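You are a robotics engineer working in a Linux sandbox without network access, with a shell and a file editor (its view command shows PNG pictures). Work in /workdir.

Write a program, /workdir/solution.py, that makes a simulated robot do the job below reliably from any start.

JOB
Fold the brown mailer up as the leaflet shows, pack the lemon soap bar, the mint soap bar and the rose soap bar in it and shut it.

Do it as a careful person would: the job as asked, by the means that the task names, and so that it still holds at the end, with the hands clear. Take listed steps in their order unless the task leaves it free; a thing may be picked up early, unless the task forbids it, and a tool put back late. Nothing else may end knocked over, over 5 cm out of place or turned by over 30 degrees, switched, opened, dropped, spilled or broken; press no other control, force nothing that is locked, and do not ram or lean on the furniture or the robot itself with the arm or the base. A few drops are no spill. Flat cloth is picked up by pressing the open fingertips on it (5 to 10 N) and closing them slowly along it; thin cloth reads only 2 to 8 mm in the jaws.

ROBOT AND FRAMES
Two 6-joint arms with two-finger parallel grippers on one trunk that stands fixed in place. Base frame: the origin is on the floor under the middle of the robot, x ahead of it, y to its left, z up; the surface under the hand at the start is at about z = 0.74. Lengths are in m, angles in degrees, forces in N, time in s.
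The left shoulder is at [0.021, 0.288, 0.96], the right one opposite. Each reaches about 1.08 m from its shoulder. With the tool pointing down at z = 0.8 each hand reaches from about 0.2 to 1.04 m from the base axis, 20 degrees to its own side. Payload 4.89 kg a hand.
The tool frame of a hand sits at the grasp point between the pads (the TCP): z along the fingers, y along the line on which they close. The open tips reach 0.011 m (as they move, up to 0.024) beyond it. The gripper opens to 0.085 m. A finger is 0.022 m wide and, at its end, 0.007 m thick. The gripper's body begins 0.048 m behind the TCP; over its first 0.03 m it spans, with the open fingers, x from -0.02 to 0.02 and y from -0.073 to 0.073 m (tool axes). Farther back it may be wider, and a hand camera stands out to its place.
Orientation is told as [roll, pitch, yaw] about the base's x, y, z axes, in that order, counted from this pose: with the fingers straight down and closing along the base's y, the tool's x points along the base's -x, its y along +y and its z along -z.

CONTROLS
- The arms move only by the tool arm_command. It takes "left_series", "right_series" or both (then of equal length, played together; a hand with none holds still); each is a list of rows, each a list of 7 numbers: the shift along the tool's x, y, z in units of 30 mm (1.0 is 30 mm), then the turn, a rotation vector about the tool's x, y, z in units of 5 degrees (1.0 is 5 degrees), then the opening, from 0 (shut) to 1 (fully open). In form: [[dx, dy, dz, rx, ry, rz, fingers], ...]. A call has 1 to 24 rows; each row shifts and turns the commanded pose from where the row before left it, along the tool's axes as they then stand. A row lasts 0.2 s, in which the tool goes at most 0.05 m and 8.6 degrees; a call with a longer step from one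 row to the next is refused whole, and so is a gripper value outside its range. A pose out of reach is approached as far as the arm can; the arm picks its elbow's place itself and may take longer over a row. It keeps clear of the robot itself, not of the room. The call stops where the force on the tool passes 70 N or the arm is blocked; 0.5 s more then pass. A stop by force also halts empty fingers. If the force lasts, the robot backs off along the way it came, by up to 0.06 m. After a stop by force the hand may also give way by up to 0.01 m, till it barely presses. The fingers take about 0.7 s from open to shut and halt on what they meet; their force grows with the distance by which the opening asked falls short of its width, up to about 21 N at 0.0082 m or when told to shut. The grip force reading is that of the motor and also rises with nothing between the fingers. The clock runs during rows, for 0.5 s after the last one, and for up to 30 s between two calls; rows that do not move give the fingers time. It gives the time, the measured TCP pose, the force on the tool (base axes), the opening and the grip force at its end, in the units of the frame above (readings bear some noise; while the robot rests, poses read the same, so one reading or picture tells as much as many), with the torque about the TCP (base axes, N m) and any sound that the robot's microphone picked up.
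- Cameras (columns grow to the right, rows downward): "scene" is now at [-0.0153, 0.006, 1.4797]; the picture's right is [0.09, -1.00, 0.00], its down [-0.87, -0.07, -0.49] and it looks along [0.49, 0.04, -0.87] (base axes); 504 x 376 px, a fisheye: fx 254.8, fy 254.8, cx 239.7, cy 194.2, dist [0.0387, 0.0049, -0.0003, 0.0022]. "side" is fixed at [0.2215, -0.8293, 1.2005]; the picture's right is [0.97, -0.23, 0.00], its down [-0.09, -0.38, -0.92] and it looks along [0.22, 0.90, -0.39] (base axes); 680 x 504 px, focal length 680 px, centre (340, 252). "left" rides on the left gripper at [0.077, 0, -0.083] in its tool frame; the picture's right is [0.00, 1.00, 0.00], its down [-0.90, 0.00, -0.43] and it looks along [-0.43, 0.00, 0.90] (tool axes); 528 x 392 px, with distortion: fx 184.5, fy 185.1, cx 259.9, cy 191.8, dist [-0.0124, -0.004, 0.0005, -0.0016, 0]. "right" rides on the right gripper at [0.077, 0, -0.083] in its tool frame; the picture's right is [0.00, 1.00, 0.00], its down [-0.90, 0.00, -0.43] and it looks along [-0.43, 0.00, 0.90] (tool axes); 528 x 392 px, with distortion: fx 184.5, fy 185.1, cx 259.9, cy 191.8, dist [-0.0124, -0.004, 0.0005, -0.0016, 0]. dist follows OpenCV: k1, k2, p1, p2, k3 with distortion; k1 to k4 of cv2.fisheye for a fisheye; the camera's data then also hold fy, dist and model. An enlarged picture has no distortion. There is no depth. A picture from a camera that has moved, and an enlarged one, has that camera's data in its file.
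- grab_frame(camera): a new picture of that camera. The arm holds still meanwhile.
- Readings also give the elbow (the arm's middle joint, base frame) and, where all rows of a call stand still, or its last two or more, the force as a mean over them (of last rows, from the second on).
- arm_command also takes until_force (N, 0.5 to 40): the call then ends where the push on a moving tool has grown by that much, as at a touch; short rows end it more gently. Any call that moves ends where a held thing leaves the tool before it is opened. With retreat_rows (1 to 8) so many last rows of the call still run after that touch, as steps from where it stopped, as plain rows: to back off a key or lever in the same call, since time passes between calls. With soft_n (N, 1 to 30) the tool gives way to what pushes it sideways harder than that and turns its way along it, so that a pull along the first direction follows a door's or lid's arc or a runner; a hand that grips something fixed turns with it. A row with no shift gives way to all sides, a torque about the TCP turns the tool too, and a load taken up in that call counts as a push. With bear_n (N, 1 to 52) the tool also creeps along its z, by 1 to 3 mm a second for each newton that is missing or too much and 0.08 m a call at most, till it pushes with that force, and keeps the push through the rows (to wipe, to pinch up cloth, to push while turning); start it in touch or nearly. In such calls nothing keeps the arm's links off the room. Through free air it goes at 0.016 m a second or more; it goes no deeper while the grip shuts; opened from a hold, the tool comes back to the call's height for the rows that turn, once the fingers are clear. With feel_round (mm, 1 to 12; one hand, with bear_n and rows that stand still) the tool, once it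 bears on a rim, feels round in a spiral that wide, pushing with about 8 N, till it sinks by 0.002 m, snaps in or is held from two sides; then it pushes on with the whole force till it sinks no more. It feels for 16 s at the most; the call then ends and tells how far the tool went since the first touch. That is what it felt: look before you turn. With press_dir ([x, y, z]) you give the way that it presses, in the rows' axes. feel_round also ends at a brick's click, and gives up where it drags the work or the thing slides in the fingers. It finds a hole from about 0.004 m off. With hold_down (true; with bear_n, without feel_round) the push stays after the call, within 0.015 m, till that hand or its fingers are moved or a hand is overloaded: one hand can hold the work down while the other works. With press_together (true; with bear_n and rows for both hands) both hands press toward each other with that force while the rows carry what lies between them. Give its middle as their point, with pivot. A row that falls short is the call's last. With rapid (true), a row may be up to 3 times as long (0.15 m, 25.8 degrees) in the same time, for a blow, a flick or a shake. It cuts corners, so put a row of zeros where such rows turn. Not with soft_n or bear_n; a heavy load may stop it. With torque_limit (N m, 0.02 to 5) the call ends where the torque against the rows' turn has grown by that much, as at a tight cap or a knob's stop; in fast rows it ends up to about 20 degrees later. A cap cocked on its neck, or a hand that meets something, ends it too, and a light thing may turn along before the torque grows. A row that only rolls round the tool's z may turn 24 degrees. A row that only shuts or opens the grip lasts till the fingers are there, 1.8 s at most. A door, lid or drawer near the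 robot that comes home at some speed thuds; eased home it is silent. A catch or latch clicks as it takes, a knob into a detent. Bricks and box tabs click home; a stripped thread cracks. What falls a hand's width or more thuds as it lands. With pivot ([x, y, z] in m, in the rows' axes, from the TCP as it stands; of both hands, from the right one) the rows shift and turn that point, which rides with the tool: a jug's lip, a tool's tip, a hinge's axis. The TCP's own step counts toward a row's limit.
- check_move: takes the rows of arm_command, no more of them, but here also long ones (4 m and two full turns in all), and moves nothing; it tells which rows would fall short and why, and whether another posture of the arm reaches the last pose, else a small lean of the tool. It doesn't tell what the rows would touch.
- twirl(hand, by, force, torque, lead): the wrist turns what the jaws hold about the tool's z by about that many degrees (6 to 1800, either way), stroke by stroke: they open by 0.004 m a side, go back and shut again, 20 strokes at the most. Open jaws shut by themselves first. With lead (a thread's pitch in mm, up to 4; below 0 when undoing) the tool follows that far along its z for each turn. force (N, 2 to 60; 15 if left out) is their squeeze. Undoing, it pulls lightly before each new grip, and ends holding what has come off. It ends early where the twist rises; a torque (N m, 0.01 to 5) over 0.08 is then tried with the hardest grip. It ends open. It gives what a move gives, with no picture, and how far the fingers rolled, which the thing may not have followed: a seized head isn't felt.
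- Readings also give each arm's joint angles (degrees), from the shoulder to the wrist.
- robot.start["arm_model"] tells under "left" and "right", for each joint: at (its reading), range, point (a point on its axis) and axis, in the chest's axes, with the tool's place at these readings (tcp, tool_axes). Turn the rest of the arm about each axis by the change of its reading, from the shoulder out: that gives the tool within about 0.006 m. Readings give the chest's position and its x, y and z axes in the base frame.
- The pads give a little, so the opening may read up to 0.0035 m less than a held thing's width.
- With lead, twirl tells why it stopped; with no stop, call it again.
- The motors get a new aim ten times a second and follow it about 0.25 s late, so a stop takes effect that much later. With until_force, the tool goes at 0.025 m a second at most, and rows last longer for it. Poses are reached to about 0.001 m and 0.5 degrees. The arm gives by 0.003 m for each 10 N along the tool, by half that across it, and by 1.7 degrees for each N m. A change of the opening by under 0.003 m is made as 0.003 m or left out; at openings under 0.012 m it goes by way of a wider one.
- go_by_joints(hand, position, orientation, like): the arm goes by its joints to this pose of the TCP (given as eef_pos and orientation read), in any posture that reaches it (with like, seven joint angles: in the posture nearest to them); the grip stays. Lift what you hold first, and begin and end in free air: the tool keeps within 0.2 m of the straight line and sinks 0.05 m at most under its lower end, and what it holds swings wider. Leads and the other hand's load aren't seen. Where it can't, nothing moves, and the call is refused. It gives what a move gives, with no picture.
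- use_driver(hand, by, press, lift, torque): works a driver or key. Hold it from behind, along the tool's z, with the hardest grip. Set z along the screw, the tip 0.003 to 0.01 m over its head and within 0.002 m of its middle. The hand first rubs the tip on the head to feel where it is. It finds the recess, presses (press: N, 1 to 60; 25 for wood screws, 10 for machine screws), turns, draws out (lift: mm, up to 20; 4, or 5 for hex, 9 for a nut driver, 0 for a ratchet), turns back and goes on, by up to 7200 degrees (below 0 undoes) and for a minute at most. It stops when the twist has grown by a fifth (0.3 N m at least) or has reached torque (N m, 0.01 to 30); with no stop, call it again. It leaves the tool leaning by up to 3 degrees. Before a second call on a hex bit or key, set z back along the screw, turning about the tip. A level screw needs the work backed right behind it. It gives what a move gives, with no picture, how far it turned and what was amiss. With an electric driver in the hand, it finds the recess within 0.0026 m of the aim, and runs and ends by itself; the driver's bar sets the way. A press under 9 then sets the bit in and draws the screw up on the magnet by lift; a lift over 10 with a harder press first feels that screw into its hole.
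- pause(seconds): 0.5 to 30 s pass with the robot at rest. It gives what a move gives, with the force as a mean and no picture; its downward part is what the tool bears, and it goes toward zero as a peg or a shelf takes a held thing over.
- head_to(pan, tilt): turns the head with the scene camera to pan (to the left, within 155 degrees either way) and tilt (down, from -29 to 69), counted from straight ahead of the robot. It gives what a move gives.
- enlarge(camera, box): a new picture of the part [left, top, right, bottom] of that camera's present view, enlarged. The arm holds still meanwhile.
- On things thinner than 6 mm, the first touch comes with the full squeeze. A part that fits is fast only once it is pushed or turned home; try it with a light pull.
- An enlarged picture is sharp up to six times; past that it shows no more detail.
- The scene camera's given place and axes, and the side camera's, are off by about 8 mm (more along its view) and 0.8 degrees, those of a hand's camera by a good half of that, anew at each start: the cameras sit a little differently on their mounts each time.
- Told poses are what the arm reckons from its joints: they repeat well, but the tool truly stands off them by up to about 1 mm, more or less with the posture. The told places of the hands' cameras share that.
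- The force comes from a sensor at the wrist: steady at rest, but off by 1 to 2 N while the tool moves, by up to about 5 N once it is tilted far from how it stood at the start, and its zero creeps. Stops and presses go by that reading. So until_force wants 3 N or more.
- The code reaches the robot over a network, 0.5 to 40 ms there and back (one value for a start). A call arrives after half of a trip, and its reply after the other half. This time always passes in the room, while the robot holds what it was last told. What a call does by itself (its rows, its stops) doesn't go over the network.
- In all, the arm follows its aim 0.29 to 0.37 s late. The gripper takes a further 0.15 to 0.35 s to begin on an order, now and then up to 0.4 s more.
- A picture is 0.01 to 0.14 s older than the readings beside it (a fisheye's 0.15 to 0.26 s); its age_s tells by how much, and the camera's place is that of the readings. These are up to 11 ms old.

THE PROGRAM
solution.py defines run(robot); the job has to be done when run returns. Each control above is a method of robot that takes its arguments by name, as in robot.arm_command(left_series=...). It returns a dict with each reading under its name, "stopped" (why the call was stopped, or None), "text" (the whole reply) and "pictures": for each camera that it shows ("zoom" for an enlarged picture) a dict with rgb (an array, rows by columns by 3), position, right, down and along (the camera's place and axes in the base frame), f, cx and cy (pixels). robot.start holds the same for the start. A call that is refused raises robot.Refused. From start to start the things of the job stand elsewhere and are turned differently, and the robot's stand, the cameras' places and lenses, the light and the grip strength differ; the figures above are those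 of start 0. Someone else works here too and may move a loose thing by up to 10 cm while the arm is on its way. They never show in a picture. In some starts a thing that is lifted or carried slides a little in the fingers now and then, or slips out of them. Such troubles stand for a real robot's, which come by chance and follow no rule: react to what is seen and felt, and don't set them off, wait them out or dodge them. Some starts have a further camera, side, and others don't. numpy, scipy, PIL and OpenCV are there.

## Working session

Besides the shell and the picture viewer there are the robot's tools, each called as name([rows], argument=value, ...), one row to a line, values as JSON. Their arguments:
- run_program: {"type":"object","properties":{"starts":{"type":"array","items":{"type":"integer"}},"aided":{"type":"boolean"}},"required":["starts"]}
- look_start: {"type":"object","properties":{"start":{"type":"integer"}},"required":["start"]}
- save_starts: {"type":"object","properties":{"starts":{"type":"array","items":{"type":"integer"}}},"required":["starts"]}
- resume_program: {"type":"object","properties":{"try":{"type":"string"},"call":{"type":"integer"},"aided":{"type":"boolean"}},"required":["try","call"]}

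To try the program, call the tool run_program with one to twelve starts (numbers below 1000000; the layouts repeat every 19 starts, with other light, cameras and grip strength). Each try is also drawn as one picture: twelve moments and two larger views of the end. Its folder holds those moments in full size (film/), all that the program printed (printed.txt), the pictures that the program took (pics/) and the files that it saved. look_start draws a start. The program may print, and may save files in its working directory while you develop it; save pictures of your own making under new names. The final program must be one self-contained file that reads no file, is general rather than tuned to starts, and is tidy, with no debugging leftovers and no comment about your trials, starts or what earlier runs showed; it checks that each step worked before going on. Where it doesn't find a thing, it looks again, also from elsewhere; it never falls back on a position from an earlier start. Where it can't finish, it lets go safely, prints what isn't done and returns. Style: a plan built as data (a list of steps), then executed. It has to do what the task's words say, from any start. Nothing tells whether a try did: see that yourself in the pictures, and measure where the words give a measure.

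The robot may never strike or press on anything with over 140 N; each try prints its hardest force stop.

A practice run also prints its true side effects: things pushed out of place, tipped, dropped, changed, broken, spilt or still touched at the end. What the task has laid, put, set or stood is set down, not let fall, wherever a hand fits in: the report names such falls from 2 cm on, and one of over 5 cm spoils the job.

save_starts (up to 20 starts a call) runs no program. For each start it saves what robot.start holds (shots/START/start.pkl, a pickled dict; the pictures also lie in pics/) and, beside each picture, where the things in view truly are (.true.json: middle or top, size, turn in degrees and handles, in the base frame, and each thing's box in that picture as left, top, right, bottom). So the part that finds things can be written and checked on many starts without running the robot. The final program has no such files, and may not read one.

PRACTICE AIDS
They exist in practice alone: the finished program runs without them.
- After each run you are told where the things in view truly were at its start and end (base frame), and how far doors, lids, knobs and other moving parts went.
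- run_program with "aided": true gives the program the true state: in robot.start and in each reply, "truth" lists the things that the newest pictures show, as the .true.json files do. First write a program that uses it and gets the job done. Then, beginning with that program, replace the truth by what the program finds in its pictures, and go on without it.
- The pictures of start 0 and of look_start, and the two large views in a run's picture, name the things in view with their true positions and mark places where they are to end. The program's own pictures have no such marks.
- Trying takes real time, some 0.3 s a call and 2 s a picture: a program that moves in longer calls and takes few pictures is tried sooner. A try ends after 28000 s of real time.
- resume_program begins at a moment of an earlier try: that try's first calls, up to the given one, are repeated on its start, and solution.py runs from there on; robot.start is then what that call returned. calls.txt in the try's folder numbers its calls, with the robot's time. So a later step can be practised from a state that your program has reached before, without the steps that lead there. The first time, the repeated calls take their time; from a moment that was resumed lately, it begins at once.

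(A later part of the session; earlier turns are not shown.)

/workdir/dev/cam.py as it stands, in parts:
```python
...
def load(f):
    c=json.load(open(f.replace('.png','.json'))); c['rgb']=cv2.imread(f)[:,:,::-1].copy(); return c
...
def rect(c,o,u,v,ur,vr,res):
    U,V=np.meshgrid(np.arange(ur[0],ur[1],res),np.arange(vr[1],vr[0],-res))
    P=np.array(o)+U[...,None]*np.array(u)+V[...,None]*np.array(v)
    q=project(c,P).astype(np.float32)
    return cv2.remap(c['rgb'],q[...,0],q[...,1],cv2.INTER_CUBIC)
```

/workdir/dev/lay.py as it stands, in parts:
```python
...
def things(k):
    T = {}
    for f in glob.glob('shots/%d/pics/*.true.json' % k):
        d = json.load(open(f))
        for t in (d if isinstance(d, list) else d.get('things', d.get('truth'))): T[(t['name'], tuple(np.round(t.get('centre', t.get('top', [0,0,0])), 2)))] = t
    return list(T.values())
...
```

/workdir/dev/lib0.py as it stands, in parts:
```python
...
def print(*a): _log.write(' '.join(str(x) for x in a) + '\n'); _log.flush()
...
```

```bash
cd /workdir; cat dev/e10.py; cat dev/e11.py; cat dev/e12.py; cat dev/e13.py; cat dev/e14.py; cat dev/geo.py; cat dev/l dev/m
```

```text
BACK = [(139, 32, 13, 70, 90, 15, 0), (139, 20, 13, 70, 90, 15, 0), (130, 11, 15, 66, 78, 15, -1), (119, 11, 15, 50, 62, 12, -6), (110, 14, 15, 30, 45, 9, -13), (107, 17, 13, 10, 30, 6, -17), (107, 17, 12, 0, 15, 3, -18), (98, 13, 11, 0, 0, 3, -17), (88, 14, 11, 0, 0, 3, -17), (77, 18, 10, 0, 0, 3, -18), (67, 28, 10, 0, 0, 3, -19)]
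FRONT = [(134, -95, 14, 0, 0, 5, 10), (134, -66, 14, 0, 0, 5, 10), (130, -45, 14, 0, 0, 5, 10), (120, -27, 13, 0, 0, 4, 10), (107, -17, 12, 0, 0, 3, 10), (98, -14, 11, 0, 0, 3, 10), (88, -15, 11, 0, 0, 3, 10), (77, -19, 10, 0, 0, 3, 10), (67, -29, 10, 0, 0, 3, 10)]
def K(M, s, k): return G(M, s * k[0], k[1], k[2], O(M, s, *k[4:]), k[3])
def ears(b, s):
    M = frame(b.last); W, Hh = HW(s)
    P = [K(M, s, k) for k in BACK]
    base_hold(b, M, s, {W: [K(M, s, (185, 0, 130, 70, 90, 15, 0)), up(P[0], 80)]})
    b.go(**{W: [up(P[0], 30), P[0]]}); st(b, M, 'behind', [W])
    b.go(**{W: P[1:4]}); st(b, M, 'e30', [W])
    b.go(**{W: P[4:7]}); st(b, M, 'e75', [W])
    b.go(**{W: P[7:]}); st(b, M, 'emax', [W])
    wait(b, M, 3, hs=[W])
    b.go(**{W: P[-2:-5:-1] + [K(M, s, (125, 5, 14, 0, 0, 3, -15)), K(M, s, (150, -20, 85, 0, 0, 3, 0))]}); st(b, M, 'done', [])
    P = [K(M, s, k) for k in FRONT]
    b.go(**{W: [K(M, s, (145, -95, 80, 0, 0, 5, 10)), P[0]]}); st(b, M, 'behind', [W])
    b.go(**{W: P[1:4]}); st(b, M, 'e50', [W])
    b.go(**{W: P[4:]}); st(b, M, 'emax', [W])
    wait(b, M, 3, hs=[W])
    b.go(**{W: P[-2:-6:-1] + [K(M, s, (130, -5, 16, 0, 0, 3, 5)), K(M, s, (160, -5, 110, 0, 0, 3, 0))]}); st(b, M, 'done', [])
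    if s < 0: base_free(b, M, s)
def run(robot):
    b = Bot(robot)
    ears(b, -1); print('END ears', b.last['clock'])
    ears(b, 1); print('END ears', b.last['clock']); snap(b)
def side(b, s):
    M = frame(b.last); W, Hh = HW(s)
    R = O(M, s, 0, -6); RV = O(M, s)
    def at(u, w, R=R): return M.T(s * (u + 7), 0, w, R, 0.)
    def ast(ui, uo, w): return G(M, s * (ui + uo) / 2, 0, w, RV, uo - ui)
    L = 226.5
    b.go(**{W: [at(200, 90), at(L + 7, 60), at(L + 7, 25), at(L + 7, 7), at(L + 6, 3), at(L + 4, 1.8), at(L + 2, 1.3), at(L + 1, 1), at(L, .8), at(L - 1, .7), at(L - 2, .7)]}); st(b, M, 'edge', [W])
    b.go(**{W: [at(*p) for p in [(224.3, 3), (224, 6), (222.5, 12), (219, 22), (213, 33), (205, 44), (197, 51)]]}); st(b, M, 'curl', [W])
    b.go(**{W: [at(*p) for p in [(210, 42), (222, 30), (232, 20), (234, 4)]]}); st(b, M, 'off', [W])
    for pts in ([(222, 4), (218, 14), (211, 26)], [(203, 39), (193, 54)], [(179, 70), (162, 83)], [(143, 93), (123, 100)], [(100, 103), (80, 103)], [(62, 99), (47, 92)]):
        b.go(**{W: [at(*p, R=RV) for p in pts]}); st(b, M, 'p%s' % (pts[-1],), [W])
    snap(b)
    for pts in ([(54, 75, 92), (54, 95, 92), (54, 112, 92), (54, 112, 92)], [(49, 110, 78), (48, 108, 64)], [(50, 104, 54), (53, 97, 46)], [(62, 95, 34), (72, 95, 24)], [(80, 95, 16), (84, 95, 14)], [(89.6, 89.6, 14)] * 3):
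        b.go(**{W: [ast(*p) for p in pts]}); st(b, M, 'a%s' % (pts[-1],), [W])
    snap(b)
    b.go(**{W: [ast(70, 110, 14)] * 3 + [ast(70, 110, 90), ast(160, 200, 130)]}); st(b, M, 'free', [W])
def run(robot):
    b = Bot(robot)
    M = frame(b.last); p, R = b.meas('right'); b.cmd['right'] = (M.T(55, -8, -5, O(M, 1, 0, 25))[0], R)
    side(b, -1); snap(b)
def run(robot):
    b = Bot(robot); s = -1; W, Hh = HW(s)
    M = frame(b.last); p, R = b.meas('right'); b.cmd['right'] = (M.T(55, -8, -5, O(M, 1, 0, 25))[0], R)
    RV = O(M, s); RO = O(M, s, 0, 20)
    def at(u, w, l=0): return M.T(s * (u + 7 * cs(l)[0]), 0, w - 7 * cs(l)[1], O(M, s, 0, l), 0.)
    def ast(ui, uo, w): return G(M, s * (ui + uo) / 2, 0, w, RV, uo - ui)
    b.go(left=[at(62, 99), at(100, 104), at(140, 100), at(175, 85), at(185, 70, 20)]); st(b, M, 'released', [W])
    b.go(left=[at(165, 55, 20), at(140, 66, 20), at(115, 77, 20), at(98, 81, 20)]); st(b, M, 'up', [W])
    for p in [(84.5, 81.3, 15), (79, 77, 10), (76.5, 73, 5), (75, 70, 0), (75, 67, 0), (75, 64, 0), (75, 61, 0)]:
        b.go(left=[at(*p)], v=.002); st(b, M, str(p), [W])
    wait(b, M, 2, hs=[W]); snap(b, (130, 0, 400, 200), 'left')
    b.go(left=[at(76, 70), at(80, 80), at(100, 90), at(150, 90)], v=.01); st(b, M, 'released', [W])
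import re
def survey(b):
    b.go(right=[(*b.cmd['right'], 0.)] * 4)
    p0, R0_ = b.cmd['right']; M = Fr(0, 0, -90)
    for spin, lv, z in ((0, 0, .741), (0, 10, .741), (0, 20, .741), (90, 0, .741), (90, 15, .741), (90, 25, .741), (0, 0, .77), (0, 0, .78), (0, 0, .79), (0, 0, .80), (0, 0, .81)):
        R = M.ori(spin, 0, lv); xs = np.arange(.21, .13, -.004)
        way = [(np.array([.3, -.05, .85]), R)] + [(np.array([x, -.03, z]) - R[:, 2] * TIP, R) for x in xs]
        p, Rr = p0, R0_; rows = []
        for p1, R1 in way:
            rows.append([*map(float, Rr.T @ (p1 - p) / .03), *map(float, Rot.from_matrix(Rr.T @ R1).as_rotvec(degrees=True) / 5), 0.]); p, Rr = p1, R1
        m = re.findall(r'row (\d+)', b.r.check_move(right_series=rows)['text'])
        print('survey', spin, lv, z, round(xs[min(map(int, m)) - 2], 3) if m else 'ok')
def pre_front(b):
    M = frame(b.last)
    RL = M.ori(0, lu=25, lv=15)
    f = Panel(b, M, 'left', (-28, -51.7), (0, -1), 62.8, M.ori(0, lv=8), 11)
    b.go(right=[M.T(40, 40, 150, RL, 0.)] + hold(M, -18, 28, RL, -9), left=[M.T(-140, -100, 200, f.R, 0.), f.at(68, 100), f.at(68, 30)])
    f.lift(); f.off(); st(b, M, 'off', [])
    b.go(left=[f.at(f.L + 4, 60), M.T(-120, -60, 130, f.R)], right=[M.T(-18, 28, 20, RL), M.T(0, 50, 60, RL)])
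def back_pull(b):
    M = frame(b.last)
    RL = M.ori(0, lu=28, lv=-14); H3 = 214.2; U = 20
    f = Panel(b, M, 'left', (U, H3), (0, 1), 58.5, M.ori(-90, lv=-10), 7)
    b.go(right=[M.T(U + 10, 132, 60, RL, 0.)] + hold(M, U + 10, 132, RL, -8), left=[M.T(-150, 240, 130, f.R, 0.), f.at(65, 80), f.at(65, 30)])
    f.lift(); f.off(); st(b, M, 'off', [])
    RV = M.ori(-90)
    def pad(r, w, width): return G(M, U, H3 + r - width / 2, w, RV, width)
    L = f.L
    f.go([f.at(L + 4, 30)] + [pad(L + 5, 36, 70)] * 3 + [pad(L + 5, 12, 70), pad(L + 4, 4.5, 70)])
    f.go([pad(L * cs(a)[0] - 1, max(4.5, L * cs(a)[1] - 7), 70) for a in (10, 20, 32, 45, 58)] + [pad(L * cs(70)[0], 42, 50), pad(L * cs(78)[0], 36, 25)] + [pad(0, 33, 0)] * 3); st(b, M, 'pinch', ['left'])
    RL = M.ori(0, 18, 15)
    b.go(right=[M.T(U + 10, 132, 20, b.cmd['right'][1]), M.T(150, 70, 90, RL), M.T(178, 5, 80, RL)] + hold(M, 178, 5, RL, -8)); st(b, M, 'rehold', ['right'])
    def zz(a, lean=0, ext=0):
        c, n = cs(a); c3, n3 = cs(90 - lean)
        return G(M, U, 51.7 + (162.5 + ext) * c + 31.6 * c3, 1.35 + (162.5 + ext) * n + 31.6 * n3, M.ori(-90, lv=lean), 0)
    b.go(left=[zz(a) for a in (3, 10, 20, 30, 40, 50, 60, 70, 80, 90, 100, 110, 120, 130, 138)]); st(b, M, 'p138', ['left'])
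    b.go(left=[zz(a) for a in (125, 115, 105, 95, 85, 76)])
    p = zz(76)
    b.go(left=[(p[0], p[1], .3), (p[0], p[1], .4), (p[0], p[1], .4), up((p[0], p[1], .4), 50)]); st(b, M, 'free', [])
    return M
def over(b, M, t, u, spin, leans, angs, dwell, r=48, half=7):
    def at(a, l):
        c, n = cs(a); cl, nl = cs(l * t)
        return M.T(u, t * (51.7 + r * c + 1.35 * n + half * cl), 1.35 + r * n - 1.35 * c - half * nl, M.ori(spin, 0, l), 0.)
    P = [at(a, l) for a, l in zip(angs, leans)]
    b.go(left=P); st(b, M, 'over %d' % angs[-1])
    wait(b, M, dwell, hs=['left'])
    b.go(left=[p for p, a in zip(P[-2::-1], angs[-2::-1]) if a > 58]); st(b, M, 'back', [])
def back_push(b, M, amax):
    R = M.ori(-90, 0, 20)
    b.go(left=[M.T(20, 200, 240, M.ori(-90), 0.), M.T(20, 185, 120, R, 0.), M.T(20, 150, 50, R, 0.)]); st(b, M, 'behind', ['left'])
    over(b, M, 1, 20, -90, [20, 20, 20, 20, 18, 14, 10, 6, 4], [60, 75, 90, 105, 120, 135, 148, amax - 5, amax], 5)
    b.go(left=[M.T(20, 140, 55, R), M.T(-200, 150, 130, M.ori(-90)), M.T(-200, -60, 130, M.ori(0))]); st(b, M, 'away', [])
def front_push(b, amax):
    M = frame(b.last)
    f = Panel(b, M, 'left', (40, -51.7), (0, -1), 62.3, M.ori(0, lv=4), 11)
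    b.go(left=[M.T(-20, -125, 110, f.R), f.at(f.L + 4, 60), f.at(f.L + 4, 12), f.at(f.L + 4, 3.5)] + [f.face(a) for a in (9, 18, 28, 40, 52, 64, 77, 90)]); st(b, M, 'f90')
    over(b, M, -1, 40, 0, [2, 0, -3, -8, -10, -12, -12], [90, 105, 120, 135, 148, amax - 5, amax], 5, half=11)
    b.go(left=[M.T(40, -80, 50, M.ori(0)), M.T(0, -90, 110, M.ori(0)), M.T(-150, -60, 130, M.ori(0))], right=[M.T(178, 5, 15, b.cmd['right'][1]), M.T(190, 0, 100, M.ori(0, 10, 5))]); st(b, M, 'away', [])
def run(robot):
    b = Bot(robot)
    if b.last['truth'][0]['centre'][0] < .305: survey(b)
    pre_front(b); M = back_pull(b); back_push(b, M, 162); front_push(b, 162); snap(b, (140, 90, 360, 260), 'scene'); print('END', b.last['clock'])
def run(robot):
    b = Bot(robot); M = frame(b.last)
    RL = M.ori(0, lu=25, lv=15)
    f = Panel(b, M, 'left', (-28, -51.7), (0, -1), 62.8, M.ori(0, lv=4), 11)
    b.go(right=[M.T(40, 40, 150, RL, 0.)] + hold(M, -18, 28, RL, -9), left=[M.T(-140, -100, 200, f.R, 0.), f.at(68, 100), f.at(68, 30)])
    f.lift(); f.off(); st(b, M, 'off', [])
    f.go([f.face(a) for a in (9, 18, 28, 40, 52, 64, 77, 90)])
    def cyc(a1, dw, back=55):
        f.go([f.face(a) for a in list(np.arange(90, a1, 15)) + [a1]]); a = ang(b, 'front wall')
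        for d in dw: b.last = b.r.pause(seconds=d)
        if dw: st(b, M, 'from %s dwell %s' % (a, dw), ['left'])
        f.go([f.face(a) for a in np.arange(a1 - 15, back, -20)]); print('   rest', ang(b, 'front wall'))
    cyc(146, [5]); cyc(146, [10]); cyc(146, [30]); cyc(146, [30, 30]); cyc(146, []); cyc(146, [])
    b.last = b.r.pause(seconds=10); print('later', ang(b, 'front wall'))
    f.go([f.at(25, 80), f.at(-40, 80), f.at(-40, 48)])
    for r in (-22, -15, -8):
        f.go([f.at(r, 48)]); a = ang(b, 'front wall'); f.go([f.at(-40, 48)]); print('out to', a, 'rest', ang(b, 'front wall'))
    f.go([f.at(-40, 80), f.at(35, 80), f.at(35, 48)])
    for r in (3, -2, -12):
        f.go([f.at(r, 48)]); a = ang(b, 'front wall'); f.go([f.at(25, 48)]); print('in to', a, 'rest', ang(b, 'front wall'))
"""offline clearance model, mailer frame in mm"""
import numpy as np, cv2
from scipy.spatial.transform import Rotation as Rot
from scipy.spatial import cKDTree
R0 = np.diag([-1., 1., -1.])
def Rax(ax, d): return Rot.from_rotvec(np.array(ax, float) * np.radians(d)).as_matrix()
Rx = lambda d: Rax([1,0,0], d); Ry = lambda d: Rax([0,1,0], d); Rz = lambda d: Rax([0,0,1], d)
def ori(spin=0, lu=0, lv=0): return Ry(lu) @ Rx(-lv) @ Rz(90 + spin) @ R0
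def cs(a): return np.cos(np.radians(a)), np.sin(np.radians(a))
def tiplen(w): return 24 - 56.9 + np.sqrt(57.15 ** 2 - (w / 2 - 5.4) ** 2)
def fill(poly, d=2.):
    poly = np.array(poly, np.float32); lo, hi = poly.min(0), poly.max(0)
    P = [(x, y) for x in np.arange(lo[0], hi[0], d) for y in np.arange(lo[1], hi[1], d) if cv2.pointPolygonTest(poly, (float(x), float(y)), False) > 0]
    return np.array(P + list(rim(poly, d)))
def rim(poly, d=2.):
    poly = np.array(poly, float); P = []
    for a, b in zip(poly, np.roll(poly, -1, 0)): P += list(np.linspace(a, b, int(np.linalg.norm(b - a) / d) + 2))
    return np.array(P)
def prism(poly, x0, x1, d=3.):
    f, r = fill(poly, d), rim(poly, d)
    return np.vstack([np.c_[np.full(len(f), x), f] for x in (x0, x1)] + [np.c_[np.full(len(r), x), r] for x in np.linspace(x0, x1, int((x1 - x0) / d) + 2)])
_c = {}
def gripper(w):
    """parts: points (x, y, h above the tips)"""
    w = round(w)
    if w in _c: return _c[w]
    a = w / 2; t = tiplen(w); k = w / 85; parts = {}
    for n, s in (('+', 1), ('-', -1)):
        S = lambda p: [(s * y, h) for y, h in p]
        parts['pad' + n] = prism(S([(a, 0), (a + 7, 0), (a + 7, 7), (a + 12.5, 8), (a + 13, 38), (a, 38)]), -11, 11, 2.)
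        ky, kh = 62 + 8 * k, t + 68 + 14 * k
        parts['link' + n] = np.vstack([prism(S([(a + 2, 38), (a + 13, 38), (a + 27, 46), (ky, kh), (ky - 4, kh + 10), (30, t + 88), (30, t + 74), (ky - 14, kh), (a + 14, 55), (a + 2, 55)]), -13, 13),
                                       prism(S([(a + 1, 42), (a + 12, 42), (19, t + 74), (7, t + 74)]), -20, 20)])
    parts['palm'] = prism([(-42, t + 66), (-20, t + 56), (20, t + 56), (42, t + 66), (42, t + 91), (-42, t + 91)], -20, 20, 4.)
    parts['body'] = np.array([(r * np.cos(q), r * np.sin(q), t + h) for h in range(88, 300, 5) for r in ([38] if h < 200 else [45]) for q in np.arange(0, 6.28, .12)])
    parts['block'] = prism([(-18, t + 76), (18, t + 76), (18, t + 123), (-18, t + 123)], -56, -36, 4.)
    parts['cam'] = prism([(-24, t + 78), (24, t + 78), (24, t + 115), (-24, t + 115)], 38, 102, 4.)
    _c[w] = parts; return parts
def place(tip, R, w): return {n: np.array(tip) + (P * [1, 1, -1]) @ R.T for n, P in gripper(w).items()}
WING = [(0, 1.6), (10.4, 4), (26.4, 12.8), (42.4, 27.6), (53.6, 43.6), (53.6, 72.8), (0, 93.6)]
def _def():
    D = {'base': (None, None, None, [(-93, -51.7), (93, -51.7), (93, 51.7), (-93, 51.7)])}
    D['FW'] = ('base', (0, -51.7), (0, -1), [(-91.5, -51.7), (91.5, -51.7), (91.5, -114.5), (-91.5, -114.5)])
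    D['BW'] = ('base', (0, 51.7), (0, 1), [(-91.5, 51.7), (91.5, 51.7), (91.5, 114.5), (-91.5, 114.5)])
    D['L'] = ('BW', (0, 114.5), (0, 1), [(-83.5, 114.5), (83.5, 114.5), (83.5, 214.2), (-83.5, 214.2)])
    D['TF'] = ('L', (0, 214.2), (0, 1), [(-78.5, 214.2), (78.5, 214.2), (78.5, 255), (72, 267), (60, 272.5), (-60, 272.5), (-72, 267), (-78.5, 255)])
    for n, s in (('R', 1), ('L', -1)):
        for m, t, par in (('B', 1, 'BW'), ('F', -1, 'FW')):
            D[n + m + 'E'] = (par, (s * 90, 0), (s, 0), [(s * u, t * v) for u, v in [(90, 55), (139, 55), (139, 98), (115, 112), (90, 112.5)]])
        D[n + 'LW'] = ('L', (s * 82.3, 0), (s, 0), [(s * (82.3 + a), 114.5 + r) for a, r in WING])
        D[n + 'OW'] = ('base', (s * 93, 0), (s, 0), [(s * 93, -53.5), (s * 156.3, -53.5), (s * 156.3, 53.5), (s * 93, 53.5)])
        D[n + 'WT'] = (n + 'OW', (s * 156.3, 0), (s, 0), [(s * 156.3, -50), (s * 163.1, -50), (s * 163.1, 50), (s * 156.3, 50)])
        D[n + 'IW'] = (n + 'WT', (s * 163.1, 0), (s, 0), [(s * u, v) for u, v in [(163.1, -49), (226, -46.5), (226, -9.5), (229.5, -9.5), (229.5, 9.5), (226, 9.5), (226, 46.5), (163.1, 49)]])
    return D
DEF = _def(); PTS = {n: np.c_[fill(d[3]), np.full(len(fill(d[3])), 1.35)] for n, d in DEF.items()}
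def xf(n, A):
    par, h, d, _ = DEF[n]
    if par is None: return np.eye(3), np.zeros(3)
    Rp, tp = xf(par, A); h = np.array([*h, 1.35]); R = Rax(np.cross([*d, 0], [0, 0, 1]), A.get(n, 0))
    return Rp @ R, Rp @ (h - R @ h) + tp
def card(A): return {n: PTS[n] @ xf(n, A)[0].T + xf(n, A)[1] for n in DEF}
def clear(tip, R, w, A, skip=(), extra=None, show=8):
    C = card(A); C.update(extra or {}); Gp = place(tip, R, w); out = []
    for n, P in C.items():
        T = cKDTree(P); best = min((T.query(Q, distance_upper_bound=40)[0].min() - 1.35, g) for g, Q in Gp.items() if n not in skip and (n, g[:3]) not in skip) if n not in skip else (99, '')
        if best[0] < show: out.append((best[0], n, best[1]))
    low = min((Q[:, 2].min(), g) for g, Q in Gp.items() if g[:3] != 'pad')
    wc = np.array(tip) - R[:, 2] * (242 + tiplen(w))
    return ' '.join('%s/%s:%.0f' % (n, g, d) for d, n, g in sorted(out)) + ' | low %.0f wc(%.0f,%.0f) k=%.0f' % (low[0], wc[0], wc[1], abs(wc[0]) - .87 * wc[1])
def two(a, b):
    A, B = place(*a), place(*b); T = {n: cKDTree(P) for n, P in B.items()}
    return min((round(T[m].query(P)[0].min()), n, m) for n, P in A.items() for m in B)
#!/bin/bash
cd /workdir; for d in $(ls -d runs/* | tail -${1:-1}); do echo $d; cat $d/log.txt | cut -c1-${2:-300}; tail -1 $d/calls.txt | cut -c1-40; done; date
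#!/bin/bash
cd /workdir; rm -f pics/m.png; d=$(ls -d runs/* | tail -1); f=$(ls $d/pics/*zoom.png 2>/dev/null); [ -z "$f" ] && f=$(ls $d/film/*.png | tail -2); python3 dev/mont.py pics/m.png ${1:-2} ${2:-600} $f
```

```bash
cd /workdir; cat dev/cam.py; cat dev/lay.py; cat dev/mont.py; ls runs; ls pics | head -50; ls shots/0 shots/0/pics; cat runs/028_start0/log.txt
```

```text
import numpy as np, cv2, json
def load(f):
    c=json.load(open(f.replace('.png','.json'))); c['rgb']=cv2.imread(f)[:,:,::-1].copy(); return c
def project(c,P):
    P=np.asarray(P,float)-np.array(c['position'])
    x,y,z=P@np.array(c['right']),P@np.array(c['down']),P@np.array(c['along'])
    x,y=x/z,y/z
    if c.get('model')=='fisheye':
        r=np.hypot(x,y)+1e-12; t=np.arctan(r); k=c['dist']; s=t*(1+k[0]*t**2+k[1]*t**4+k[2]*t**6+k[3]*t**8)/r; x,y=x*s,y*s
    elif 'dist' in c:
        k1,k2,p1,p2,k3=c['dist']; r2=x*x+y*y; s=1+k1*r2+k2*r2**2+k3*r2**3
        x,y=x*s+2*p1*x*y+p2*(r2+2*x*x), y*s+p1*(r2+2*y*y)+2*p2*x*y
    return np.stack([c['f']*x+c['cx'],c.get('fy',c['f'])*y+c['cy']],-1)
def rect(c,o,u,v,ur,vr,res):
    U,V=np.meshgrid(np.arange(ur[0],ur[1],res),np.arange(vr[1],vr[0],-res))
    P=np.array(o)+U[...,None]*np.array(u)+V[...,None]*np.array(v)
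    q=project(c,P).astype(np.float32)
    return cv2.remap(c['rgb'],q[...,0],q[...,1],cv2.INTER_CUBIC)
import json, glob, numpy as np
def things(k):
    T = {}
    for f in glob.glob('shots/%d/pics/*.true.json' % k):
        d = json.load(open(f))
        for t in (d if isinstance(d, list) else d.get('things', d.get('truth'))): T[(t['name'], tuple(np.round(t.get('centre', t.get('top', [0,0,0])), 2)))] = t
    return list(T.values())
if __name__ == '__main__':
  for k in range(19):
    T = things(k); m = [t for t in T if t['name'] == 'brown mailer'][0]; o = np.array(m['centre'][:2]); a = np.radians(m['yaw']); R = np.array([[np.cos(a), -np.sin(a)], [np.sin(a), np.cos(a)]])
    s = '%2d (%.2f,%.2f,%d)' % (k, *o, m['yaw'])
    for t in sorted(T, key=lambda t: t['name']):
        if 'soap bar' in t['name'] and 'goal' not in t['name']:
            p = R.T @ (np.array(t['centre'][:2]) - o) * 1000; s += ' %s(%d,%d)' % (t['name'][0], *p)
    ob = [(R.T @ (np.array(t['centre'][:2]) - o) * 1000, t['name']) for t in T if 'valve' in t['name'] or 'housing' in t['name']]
    for w in ('valve', 'housing'):
        c = [p for p, n in ob if w in n]
        if c: p = min(c, key=lambda p: np.hypot(p[0], p[1])); s += ' %s(%d,%d)' % (w[0].upper(), *p)
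    d = lambda u, v, sg: np.linalg.norm(o + R @ np.array([u, v]) / 1000 - [.06, -sg * .42])
    s += ' d(232,-30) L%.2f R%.2f' % (d(-232, -30, -1), d(232, -30, 1))
    print(s)
import sys,glob
from PIL import Image, ImageDraw
def mont(files,out,cols=3,size=None):
    ims=[Image.open(f).convert('RGB') for f in files]
    w=size or max(i.size[0] for i in ims)
    ims=[i.resize((w,int(i.size[1]*w/i.size[0])),Image.LANCZOS) for i in ims]
    h=max(i.size[1] for i in ims)
    M=Image.new('RGB',(cols*w,((len(ims)+cols-1)//cols)*h))
    for k,(i,f) in enumerate(zip(ims,files)):
        ImageDraw.Draw(i).text((3,3),f.split('/')[-1],fill=(255,255,0))
        M.paste(i,((k%cols)*w,(k//cols)*h))
    M.save(out)
if __name__=='__main__':
    mont(sys.argv[4:],sys.argv[1],int(sys.argv[2]),int(sys.argv[3]) or None)
002_start0
003_start0
004_start0
005_start0
006_start0
007_start0
008_start0
009_start0
010_start0
010_start7
011_start0
012_start0
013_start0
014_start0
015_start0
016_start0
017_start0
018_start0
019_start0
020_start0
021_start0
022_start0
023_start0
024_start0
025_start0
026_start0
026_start15
027_start0
028_start3
all0.png
all1.png
leaflet.png
m.png
r.png
shots/0:
pics
start.pkl

shots/0/pics:
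000_left.json
000_left.png
000_left.true.json
000_right.json
000_right.png
000_right.true.json
000_scene.json
000_scene.png
000_scene.true.json
000_side.json
000_side.png
000_side.true.jsoncat: runs/028_start0/log.txt: No such file or directory
```

View /workdir/start0/pics/000_scene.png

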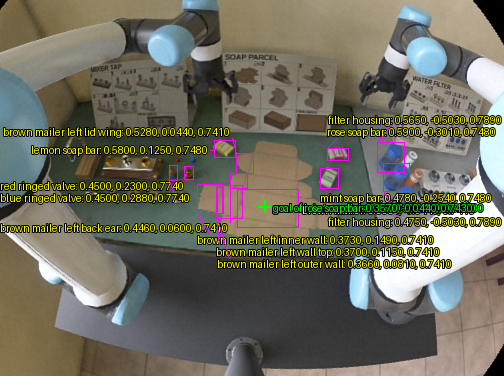

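View /workdir/start0/pics/000_side.png

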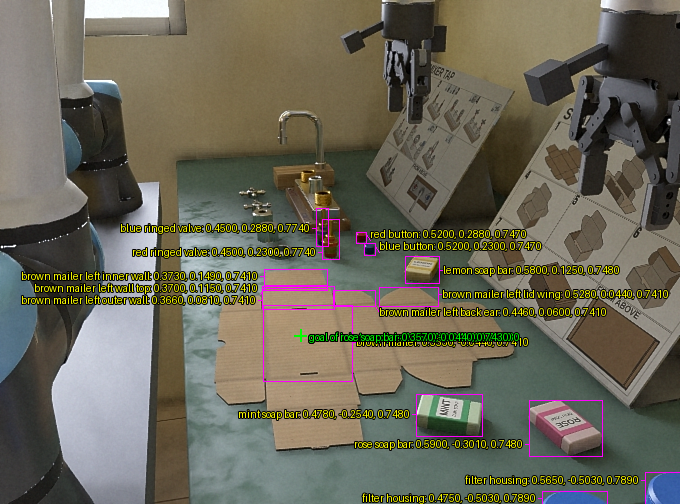

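View /workdir/pics/leaflet.png

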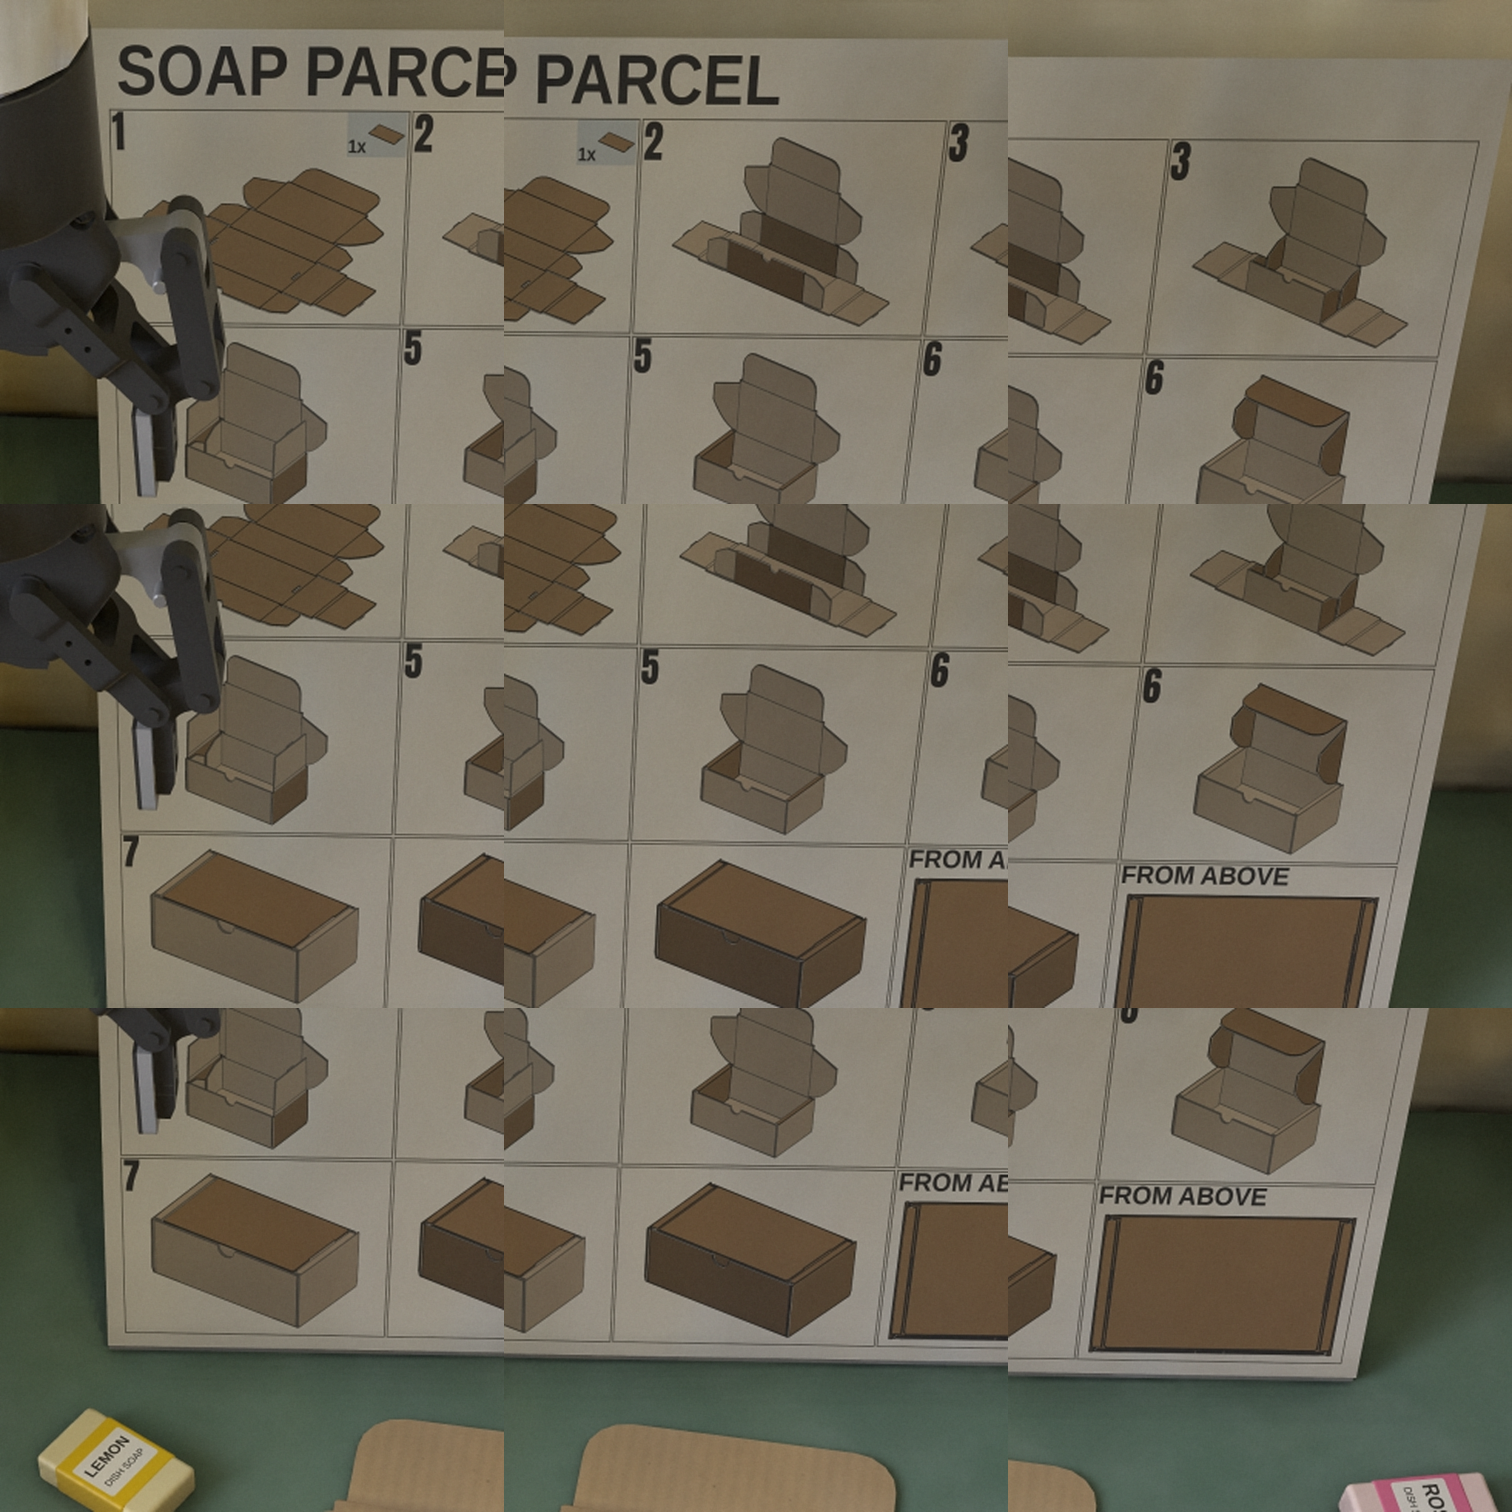

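```bash
cd /workdir; ls runs/028_start3; cat runs/028_start3/log.txt | cut -c1-220; cat runs/027_start0/log.txt | cut -c1-250; cat runs/023_start0/log.txt | cut -c1-250
```

```text
calls.txt
film
film.png
log.txt
pics
printed.txt
solution.py
edge pre 4.0 | l -28.1,-125.2,1.1 F -1.3,-9.2,2.9 | M451,-130,741/-90/t0
f5 6.6 pre 6.6 lifted | l -28.5,-113.9,33.3 F -2.2,-13.3,2.1 | FW=30 M454,-130,741/-90/t0
   L now 61.2
off | FW=11 M454,-130,741/-90/t0
from 138.2 dwell [5] | l -27.9,-26.1,32.7 F -5.5,-10.7,8.3 | FW=139 LFE=-8 M454,-130,741/-90/t0 RFE=-8
   rest 80.3
from 138.7 dwell [10] | l -28.1,-26.3,32.2 F -5.6,-9.6,8.2 | FW=139 LFE=-8 M454,-130,741/-90/t0 RFE=-8
   rest 82.6
from 138.8 dwell [30] | l -28.2,-25.7,32.2 F -4.1,-8.9,8.7 | FW=139 LFE=-8 M455,-130,741/-90/t0 RFE=-8
   rest 82.6
from 138.6 dwell [30, 30] | l -27.9,-26.0,31.3 F -4.1,-9.1,6.4 | FW=139 LFE=-9 M455,-130,741/-90/t0 RFE=-9
   rest 82.8
   rest 82.8
   rest 82.8
later 82.8
out to 82.8 rest 82.6
out to 74.9 rest 74.7
out to 67.1 rest 67.0
in to 85.2 rest 82.8
in to 89.3 rest 82.8
in to 100.6 rest 82.9
released | l -191.5,-1.0,67.5 F -0.4,0.2,-1.4 | BW=72 FW=74 LBE=85 LIW=23 LOW=44 M357,-46,741/-96/t0
up | l -104.3,-0.9,78.6 F -1.6,-0.2,-1.0 | BW=72 FW=74 LBE=87 LFE=90 LIW=26 LOW=83 LWT=3 M357,-46,741/-96/t0
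(84.5, 81.3, 15) | l -90.9,-1.2,79.3 F -2.3,0.9,-0.6 | BW=72 FW=74 LBE=96 LFE=97 LIW=26 LOW=92 LWT=4 M357,-46,741/-96/t0
(79, 77, 10) | l -85.6,-1.0,77.0 F -2.7,-1.0,2.6 | BW=72 FW=74 LBE=106 LFE=108 LIW=31 LOW=95 LWT=8 M357,-46,741/-96/t0
(76.5, 73, 5) | l -82.6,-0.8,75.4 F -2.5,-0.9,6.5 | BW=72 FW=74 LBE=109 LFE=112 LIW=39 LOW=96 LWT=13 M357,-46,741/-96/t0
(75, 70, 0) | l -80.8,-0.7,73.4 F -1.0,-2.2,8.8 | BW=71 FW=73 LBE=108 LFE=112 LIW=46 LOW=96 LWT=20 M357,-46,741/-96/t0
(75, 67, 0) | l -80.7,-0.6,71.2 F 0.3,-1.8,9.2 | BW=71 FW=73 LBE=102 LFE=104 LIW=45 LOW=94 LWT=36 M357,-46,741/-96/t0
(75, 64, 0) | l -80.8,-0.7,68.7 F 0.7,-1.5,10.8 | BW=71 FW=73 LBE=100 LFE=101 LIW=36 LOW=93 LWT=55 M358,-46,741/-96/t0
(75, 61, 0) | l -80.8,-0.8,68.1 F 0.3,-3.5,18.0 | BW=71 FW=73 LBE=101 LFE=102 LIW=36 LOW=93 LWT=58 M358,-46,741/-96/t0
dwell | l -80.6,-0.4,67.5 F 0.4,-3.0,16.5 | BW=71 FW=73 LBE=101 LFE=103 LIW=36 LOW=92 LWT=63 M358,-46,741/-96/t0
   snap BW=71 FW=73 LBE=101 LFE=103 LIW=36 LOW=92 LWT=63 M358,-46,741/-96/t0
released | l -156.6,-0.8,89.3 F 0.4,-0.6,-0.9 | BW=71 FW=73 LBE=85 LIW=24 LOW=53 LWT=32 M358,-46,741/-96/t0
edge | l -233.1,-0.5,0.5 F -5.5,-0.7,3.2 | BW=72 FW=74 M357,-45,741/-96/t0
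curl | l -206.1,-0.3,52.6 F -7.3,-0.8,6.6 | BW=72 FW=74 LIW=44 LWT=10 M357,-45,741/-96/t0
off | l -241.0,-0.6,3.1 F 0.5,-0.3,0.3 | BW=72 FW=74 LIW=18 M357,-45,741/-96/t0
p(211, 26) | l -218.9,-0.2,25.9 F -4.3,0.2,2.3 | BW=72 FW=74 LIW=39 LWT=8 M357,-46,741/-96/t0
p(193, 54) | l -200.4,-0.8,53.3 F -1.2,-0.6,-0.6 | BW=72 FW=74 LIW=41 LOW=12 LWT=12 M357,-46,741/-96/t0
p(162, 83) | l -169.5,-0.8,82.7 F -1.3,0.4,0.0 | BW=72 FW=74 LBE=85 LIW=45 LOW=29 LWT=14 M357,-46,741/-96/t0
p(123, 100) | l -130.2,-0.0,100.0 F -1.1,0.2,0.7 | BW=72 FW=74 LFE=90 LIW=46 LOW=51 LWT=13 M357,-46,741/-96/t0
p(80, 103) | l -86.9,-0.4,102.5 F -1.3,0.2,0.6 | BW=72 FW=74 LBE=85 LFE=90 LIW=45 LOW=75 LWT=12 M357,-46,741/-96/t0
p(47, 92) | l -54.4,-0.2,91.2 F -1.6,0.2,1.0 | BW=72 FW=74 LBE=103 LFE=105 LIW=45 LOW=94 LWT=13 M357,-46,741/-96/t0
   snap BW=72 FW=74 LBE=103 LFE=105 LIW=45 LOW=94 LWT=13 M357,-46,741/-96/t0
a(54, 112, 92) | l -83.0,0.0,91.8 F 0.4,-1.0,2.0 w58.0 | BW=72 FW=74 LBE=100 LFE=101 LIW=48 LOW=93 LWT=12 M357,-46,741/-96/t0
a(48, 108, 64) | l -78.8,-0.6,63.6 F -1.1,-0.3,2.8 w60.7 | BW=72 FW=74 LBE=101 LFE=102 LIW=84 LOW=94 LWT=14 M357,-46,741/-96/t0
a(53, 97, 46) | l -75.1,-0.4,45.3 F -0.1,-0.7,1.3 w43.9 | BW=72 FW=74 LBE=91 LFE=91 LIW=113 LOW=91 LWT=12 M357,-46,741/-96/t0
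a(72, 95, 24) | l -81.9,0.2,24.8 F 5.1,0.4,2.4 w25.5 | BW=72 FW=74 LBE=90 LFE=90 LIW=125 LOW=90 LWT=32 M358,-44,741/-96/t0
a(84, 95, 14) | l -85.8,0.2,20.6 F 8.8,-4.7,17.8 w18.9 | BW=72 FW=74 LBE=90 LFE=90 LIW=123 LOW=90 LWT=44 M358,-44,741/-96/t0
a(89.6, 89.6, 14) | l -86.3,0.2,20.1 F 7.0,-1.8,17.2 w17.7 | BW=72 FW=74 LBE=90 LFE=90 LIW=122 LOW=90 LWT=46 M358,-44,741/-96/t0
   snap BW=72 FW=74 LBE=90 LFE=90 LIW=122 LOW=90 LWT=46 M358,-44,741/-96/t0
free | l -180.1,-0.5,128.4 F 0.1,-0.4,0.0 w40.0 | BW=73 FW=75 LIW=70 LWT=21 M358,-44,741/-96/t0
   snap BW=73 FW=75 LIW=70 LWT=21 M358,-44,741/-96/t0
```

```bash
cd /workdir; cat runs/026_start0/log.txt | cut -c1-200 | head -20; python3 - <<'E'
import sys; sys.path.insert(0,'dev')
from lay import *
for k in (0,13):
    for t in things(k):
        if 'mailer' not in t['name']: print(k, {a:b for a,b in t.items() if a not in ('box',)})
E
```

```text
edge pre 4.0 | l -27.9,-124.5,1.9 F -0.9,-9.2,1.8 | M354,-43,741/-96/t0
f5 6.6 pre 6.6 lifted | l -28.9,-113.2,34.4 F -1.7,-13.9,2.1 | FW=31 M356,-43,741/-96/t0
   L now 61.2
off | FW=11 M356,-43,741/-96/t0
edge pre 18.0 | l 20.0,262.4,3.5 F 0.2,2.8,2.4 | M356,-44,742/-96/t0
f5 0.6 pre 21.0 lifted | l 20.5,252.1,23.6 F -0.1,0.6,-0.9 | M356,-44,742/-96/t0
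   L now 42.5
off | M356,-44,742/-96/t0
pinch | l 20.0,215.0,33.9 F -0.3,-0.6,-0.6 | M356,-44,742/-96/t0
rehold | r 178.8,4.4,5.0 F 0.5,-10.5,46.5 | M356,-44,742/-96/t0
p138 | l 19.8,-68.3,141.6 F -0.3,-0.1,-0.3 | FW=11 M356,-44,742/-96/t0
free | FW=11 M356,-44,742/-96/t0
behind | l 20.2,150.6,49.9 F -0.6,-0.6,-0.1 | M356,-44,742/-96/t0 RIW=2
over 162 | l 19.8,14.6,16.9 F -0.2,-0.2,0.3 | r 178.8,4.7,5.0 F 0.1,-9.6,45.2 | FW=11 M356,-44,742/-96/t0 RIW=2
dwell | l 19.8,14.6,16.9 F -0.6,-0.5,0.3 | FW=11 M356,-44,742/-96/t0 RIW=2
back | M356,-44,742/-96/t0 RIW=2
away | M357,-44,742/-96/t0 RIW=2
f90 | l 39.9,-64.0,49.9 F -1.0,-4.4,1.6 | r 178.5,6.4,5.2 F 1.7,-5.6,47.0 | FW=85 M364,-44,742/-98/t0 RIW=2 RWT=-2
over 162 | l 40.5,-18.9,26.6 F -5.5,-11.9,26.2 | r 178.7,6.9,5.1 F 2.4,-3.6,44.8 | FW=143 LFE=-8 M367,-45,741/-99/t0 RFE=-8 RIW=2 RWT=-2
dwell | l 40.6,-15.7,22.2 F -1.2,-3.0,14.8 | FW=150 LFE=-32 M367,-45,741/-99/t0 RFE=-32 RIW=2 RWT=-2
0 {'name': 'lemon soap bar', 'centre': [0.58, 0.125, 0.748], 'size': [0.042, 0.068, 0.017], 'yaw': -33.0, 'tilt': 0, 'foot_top_z': [0.74, 0.757]}
0 {'name': 'mint soap bar', 'centre': [0.478, -0.254, 0.748], 'size': [0.042, 0.068, 0.017], 'yaw': 62.0, 'tilt': 0, 'foot_top_z': [0.74, 0.757]}
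0 {'name': 'rose soap bar', 'centre': [0.59, -0.301, 0.748], 'size': [0.042, 0.068, 0.017], 'yaw': -170.0, 'tilt': 0, 'foot_top_z': [0.74, 0.757]}
0 {'name': 'filter housing', 'centre': [0.565, -0.503, 0.789], 'size': [0.057, 0.057, 0.098], 'yaw': -90.0, 'tilt': 0, 'foot_top_z': [0.74, 0.838]}
0 {'name': 'blue button', 'centre': [0.52, 0.23, 0.747], 'size': [0.018, 0.018, 0.015], 'yaw': -90.0, 'tilt': 0, 'foot_top_z': [0.74, 0.755]}
0 {'name': 'red ringed valve', 'centre': [0.45, 0.23, 0.774], 'size': [0.028, 0.028, 0.068], 'yaw': -90.0, 'tilt': 0, 'foot_top_z': [0.74, 0.808]}
0 {'name': 'filter housing', 'centre': [0.475, -0.503, 0.789], 'size': [0.057, 0.057, 0.098], 'yaw': -90.0, 'tilt': 0, 'foot_top_z': [0.74, 0.838]}
0 {'name': 'red button', 'centre': [0.52, 0.288, 0.747], 'size': [0.018, 0.018, 0.015], 'yaw': -90.0, 'tilt': 0, 'foot_top_z': [0.74, 0.755]}
0 {'name': 'blue ringed valve', 'centre': [0.45, 0.288, 0.774], 'size': [0.028, 0.028, 0.068], 'yaw': -90.0, 'tilt': 0, 'foot_top_z': [0.74, 0.808]}
13 {'name': 'lemon soap bar', 'centre': [0.557, 0.284, 0.748], 'size': [0.042, 0.068, 0.017], 'yaw': 141.0, 'tilt': 0, 'foot_top_z': [0.74, 0.757]}
13 {'name': 'mint soap bar', 'centre': [0.576, -0.167, 0.748], 'size': [0.042, 0.068, 0.017], 'yaw': 154.0, 'tilt': 0, 'foot_top_z': [0.74, 0.757]}
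13 {'name': 'rose soap bar', 'centre': [0.377, -0.224, 0.748], 'size': [0.042, 0.068, 0.017], 'yaw': -70.0, 'tilt': 0, 'foot_top_z': [0.74, 0.757]}
13 {'name': 'filter housing', 'centre': [0.565, -0.353, 0.789], 'size': [0.057, 0.057, 0.098], 'yaw': -90.0, 'tilt': 0, 'foot_top_z': [0.74, 0.838]}
13 {'name': 'silt cartridge', 'centre': [0.56, -0.435, 0.783], 'size': [0.038, 0.038, 0.086], 'yaw': -90.0, 'tilt': 0, 'foot_top_z': [0.74, 0.826]}
13 {'name': 'filter housing', 'centre': [0.475, -0.353, 0.789], 'size': [0.057, 0.057, 0.098], 'yaw': -90.0, 'tilt': 0, 'foot_top_z': [0.74, 0.838]}
13 {'name': 'soap parcel leaflet', 'centre': [0.738, 0.106, 0.873], 'size': [0.42, 0.193, 0.265], 'yaw': -85.0, 'tilt': 0, 'foot_top_z': [0.74, 1.005]}
13 {'name': 'mineral cartridge', 'centre': [0.48, -0.435, 0.783], 'size': [0.038, 0.038, 0.086], 'yaw': -90.0, 'tilt': 0, 'foot_top_z': [0.74, 0.826]}
13 {'name': 'blue button', 'centre': [0.52, 0.38, 0.747], 'size': [0.018, 0.018, 0.015], 'yaw': -90.0, 'tilt': 0, 'foot_top_z': [0.74, 0.755]}
13 {'name': 'filter housing', 'centre': [0.385, -0.353, 0.789], 'size': [0.057, 0.057, 0.098], 'yaw': -90.0, 'tilt': 0, 'foot_top_z': [0.74, 0.838]}
13 {'name': 'red ringed valve', 'centre': [0.45, 0.38, 0.774], 'size': [0.028, 0.028, 0.068], 'yaw': -90.0, 'tilt': 0, 'foot_top_z': [0.74, 0.808]}
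13 {'name': 'carbon cartridge', 'centre': [0.4, -0.435, 0.783], 'size': [0.038, 0.038, 0.086], 'yaw': -90.0, 'tilt': 0, 'foot_top_z': [0.74, 0.826]}
```

```bash
cd /workdir; cat > dev/top.py <<'E'
import sys; sys.path.insert(0,'dev')
from cam import *; from lay import *
from PIL import Image
ims=[]
for k in map(int, sys.argv[1:]):
    c=load('shots/%d/pics/000_scene.png'%k)
    im=rect(c,[0,0,.74],[0,-1,0],[1,0,0],(-.5,.5),(.12,.9),.0026).copy()
    cv2.putText(im,str(k),(3,15),0,.5,(255,255,0),1); ims.append(im)
while len(ims)%5: ims.append(ims[0]*0)
Image.fromarray(np.vstack([np.hstack(ims[i:i+5]) for i in range(0,len(ims),5)])).save('pics/r.png')
E
python3 dev/top.py $(seq 0 18)
```

```text
(no output)
```

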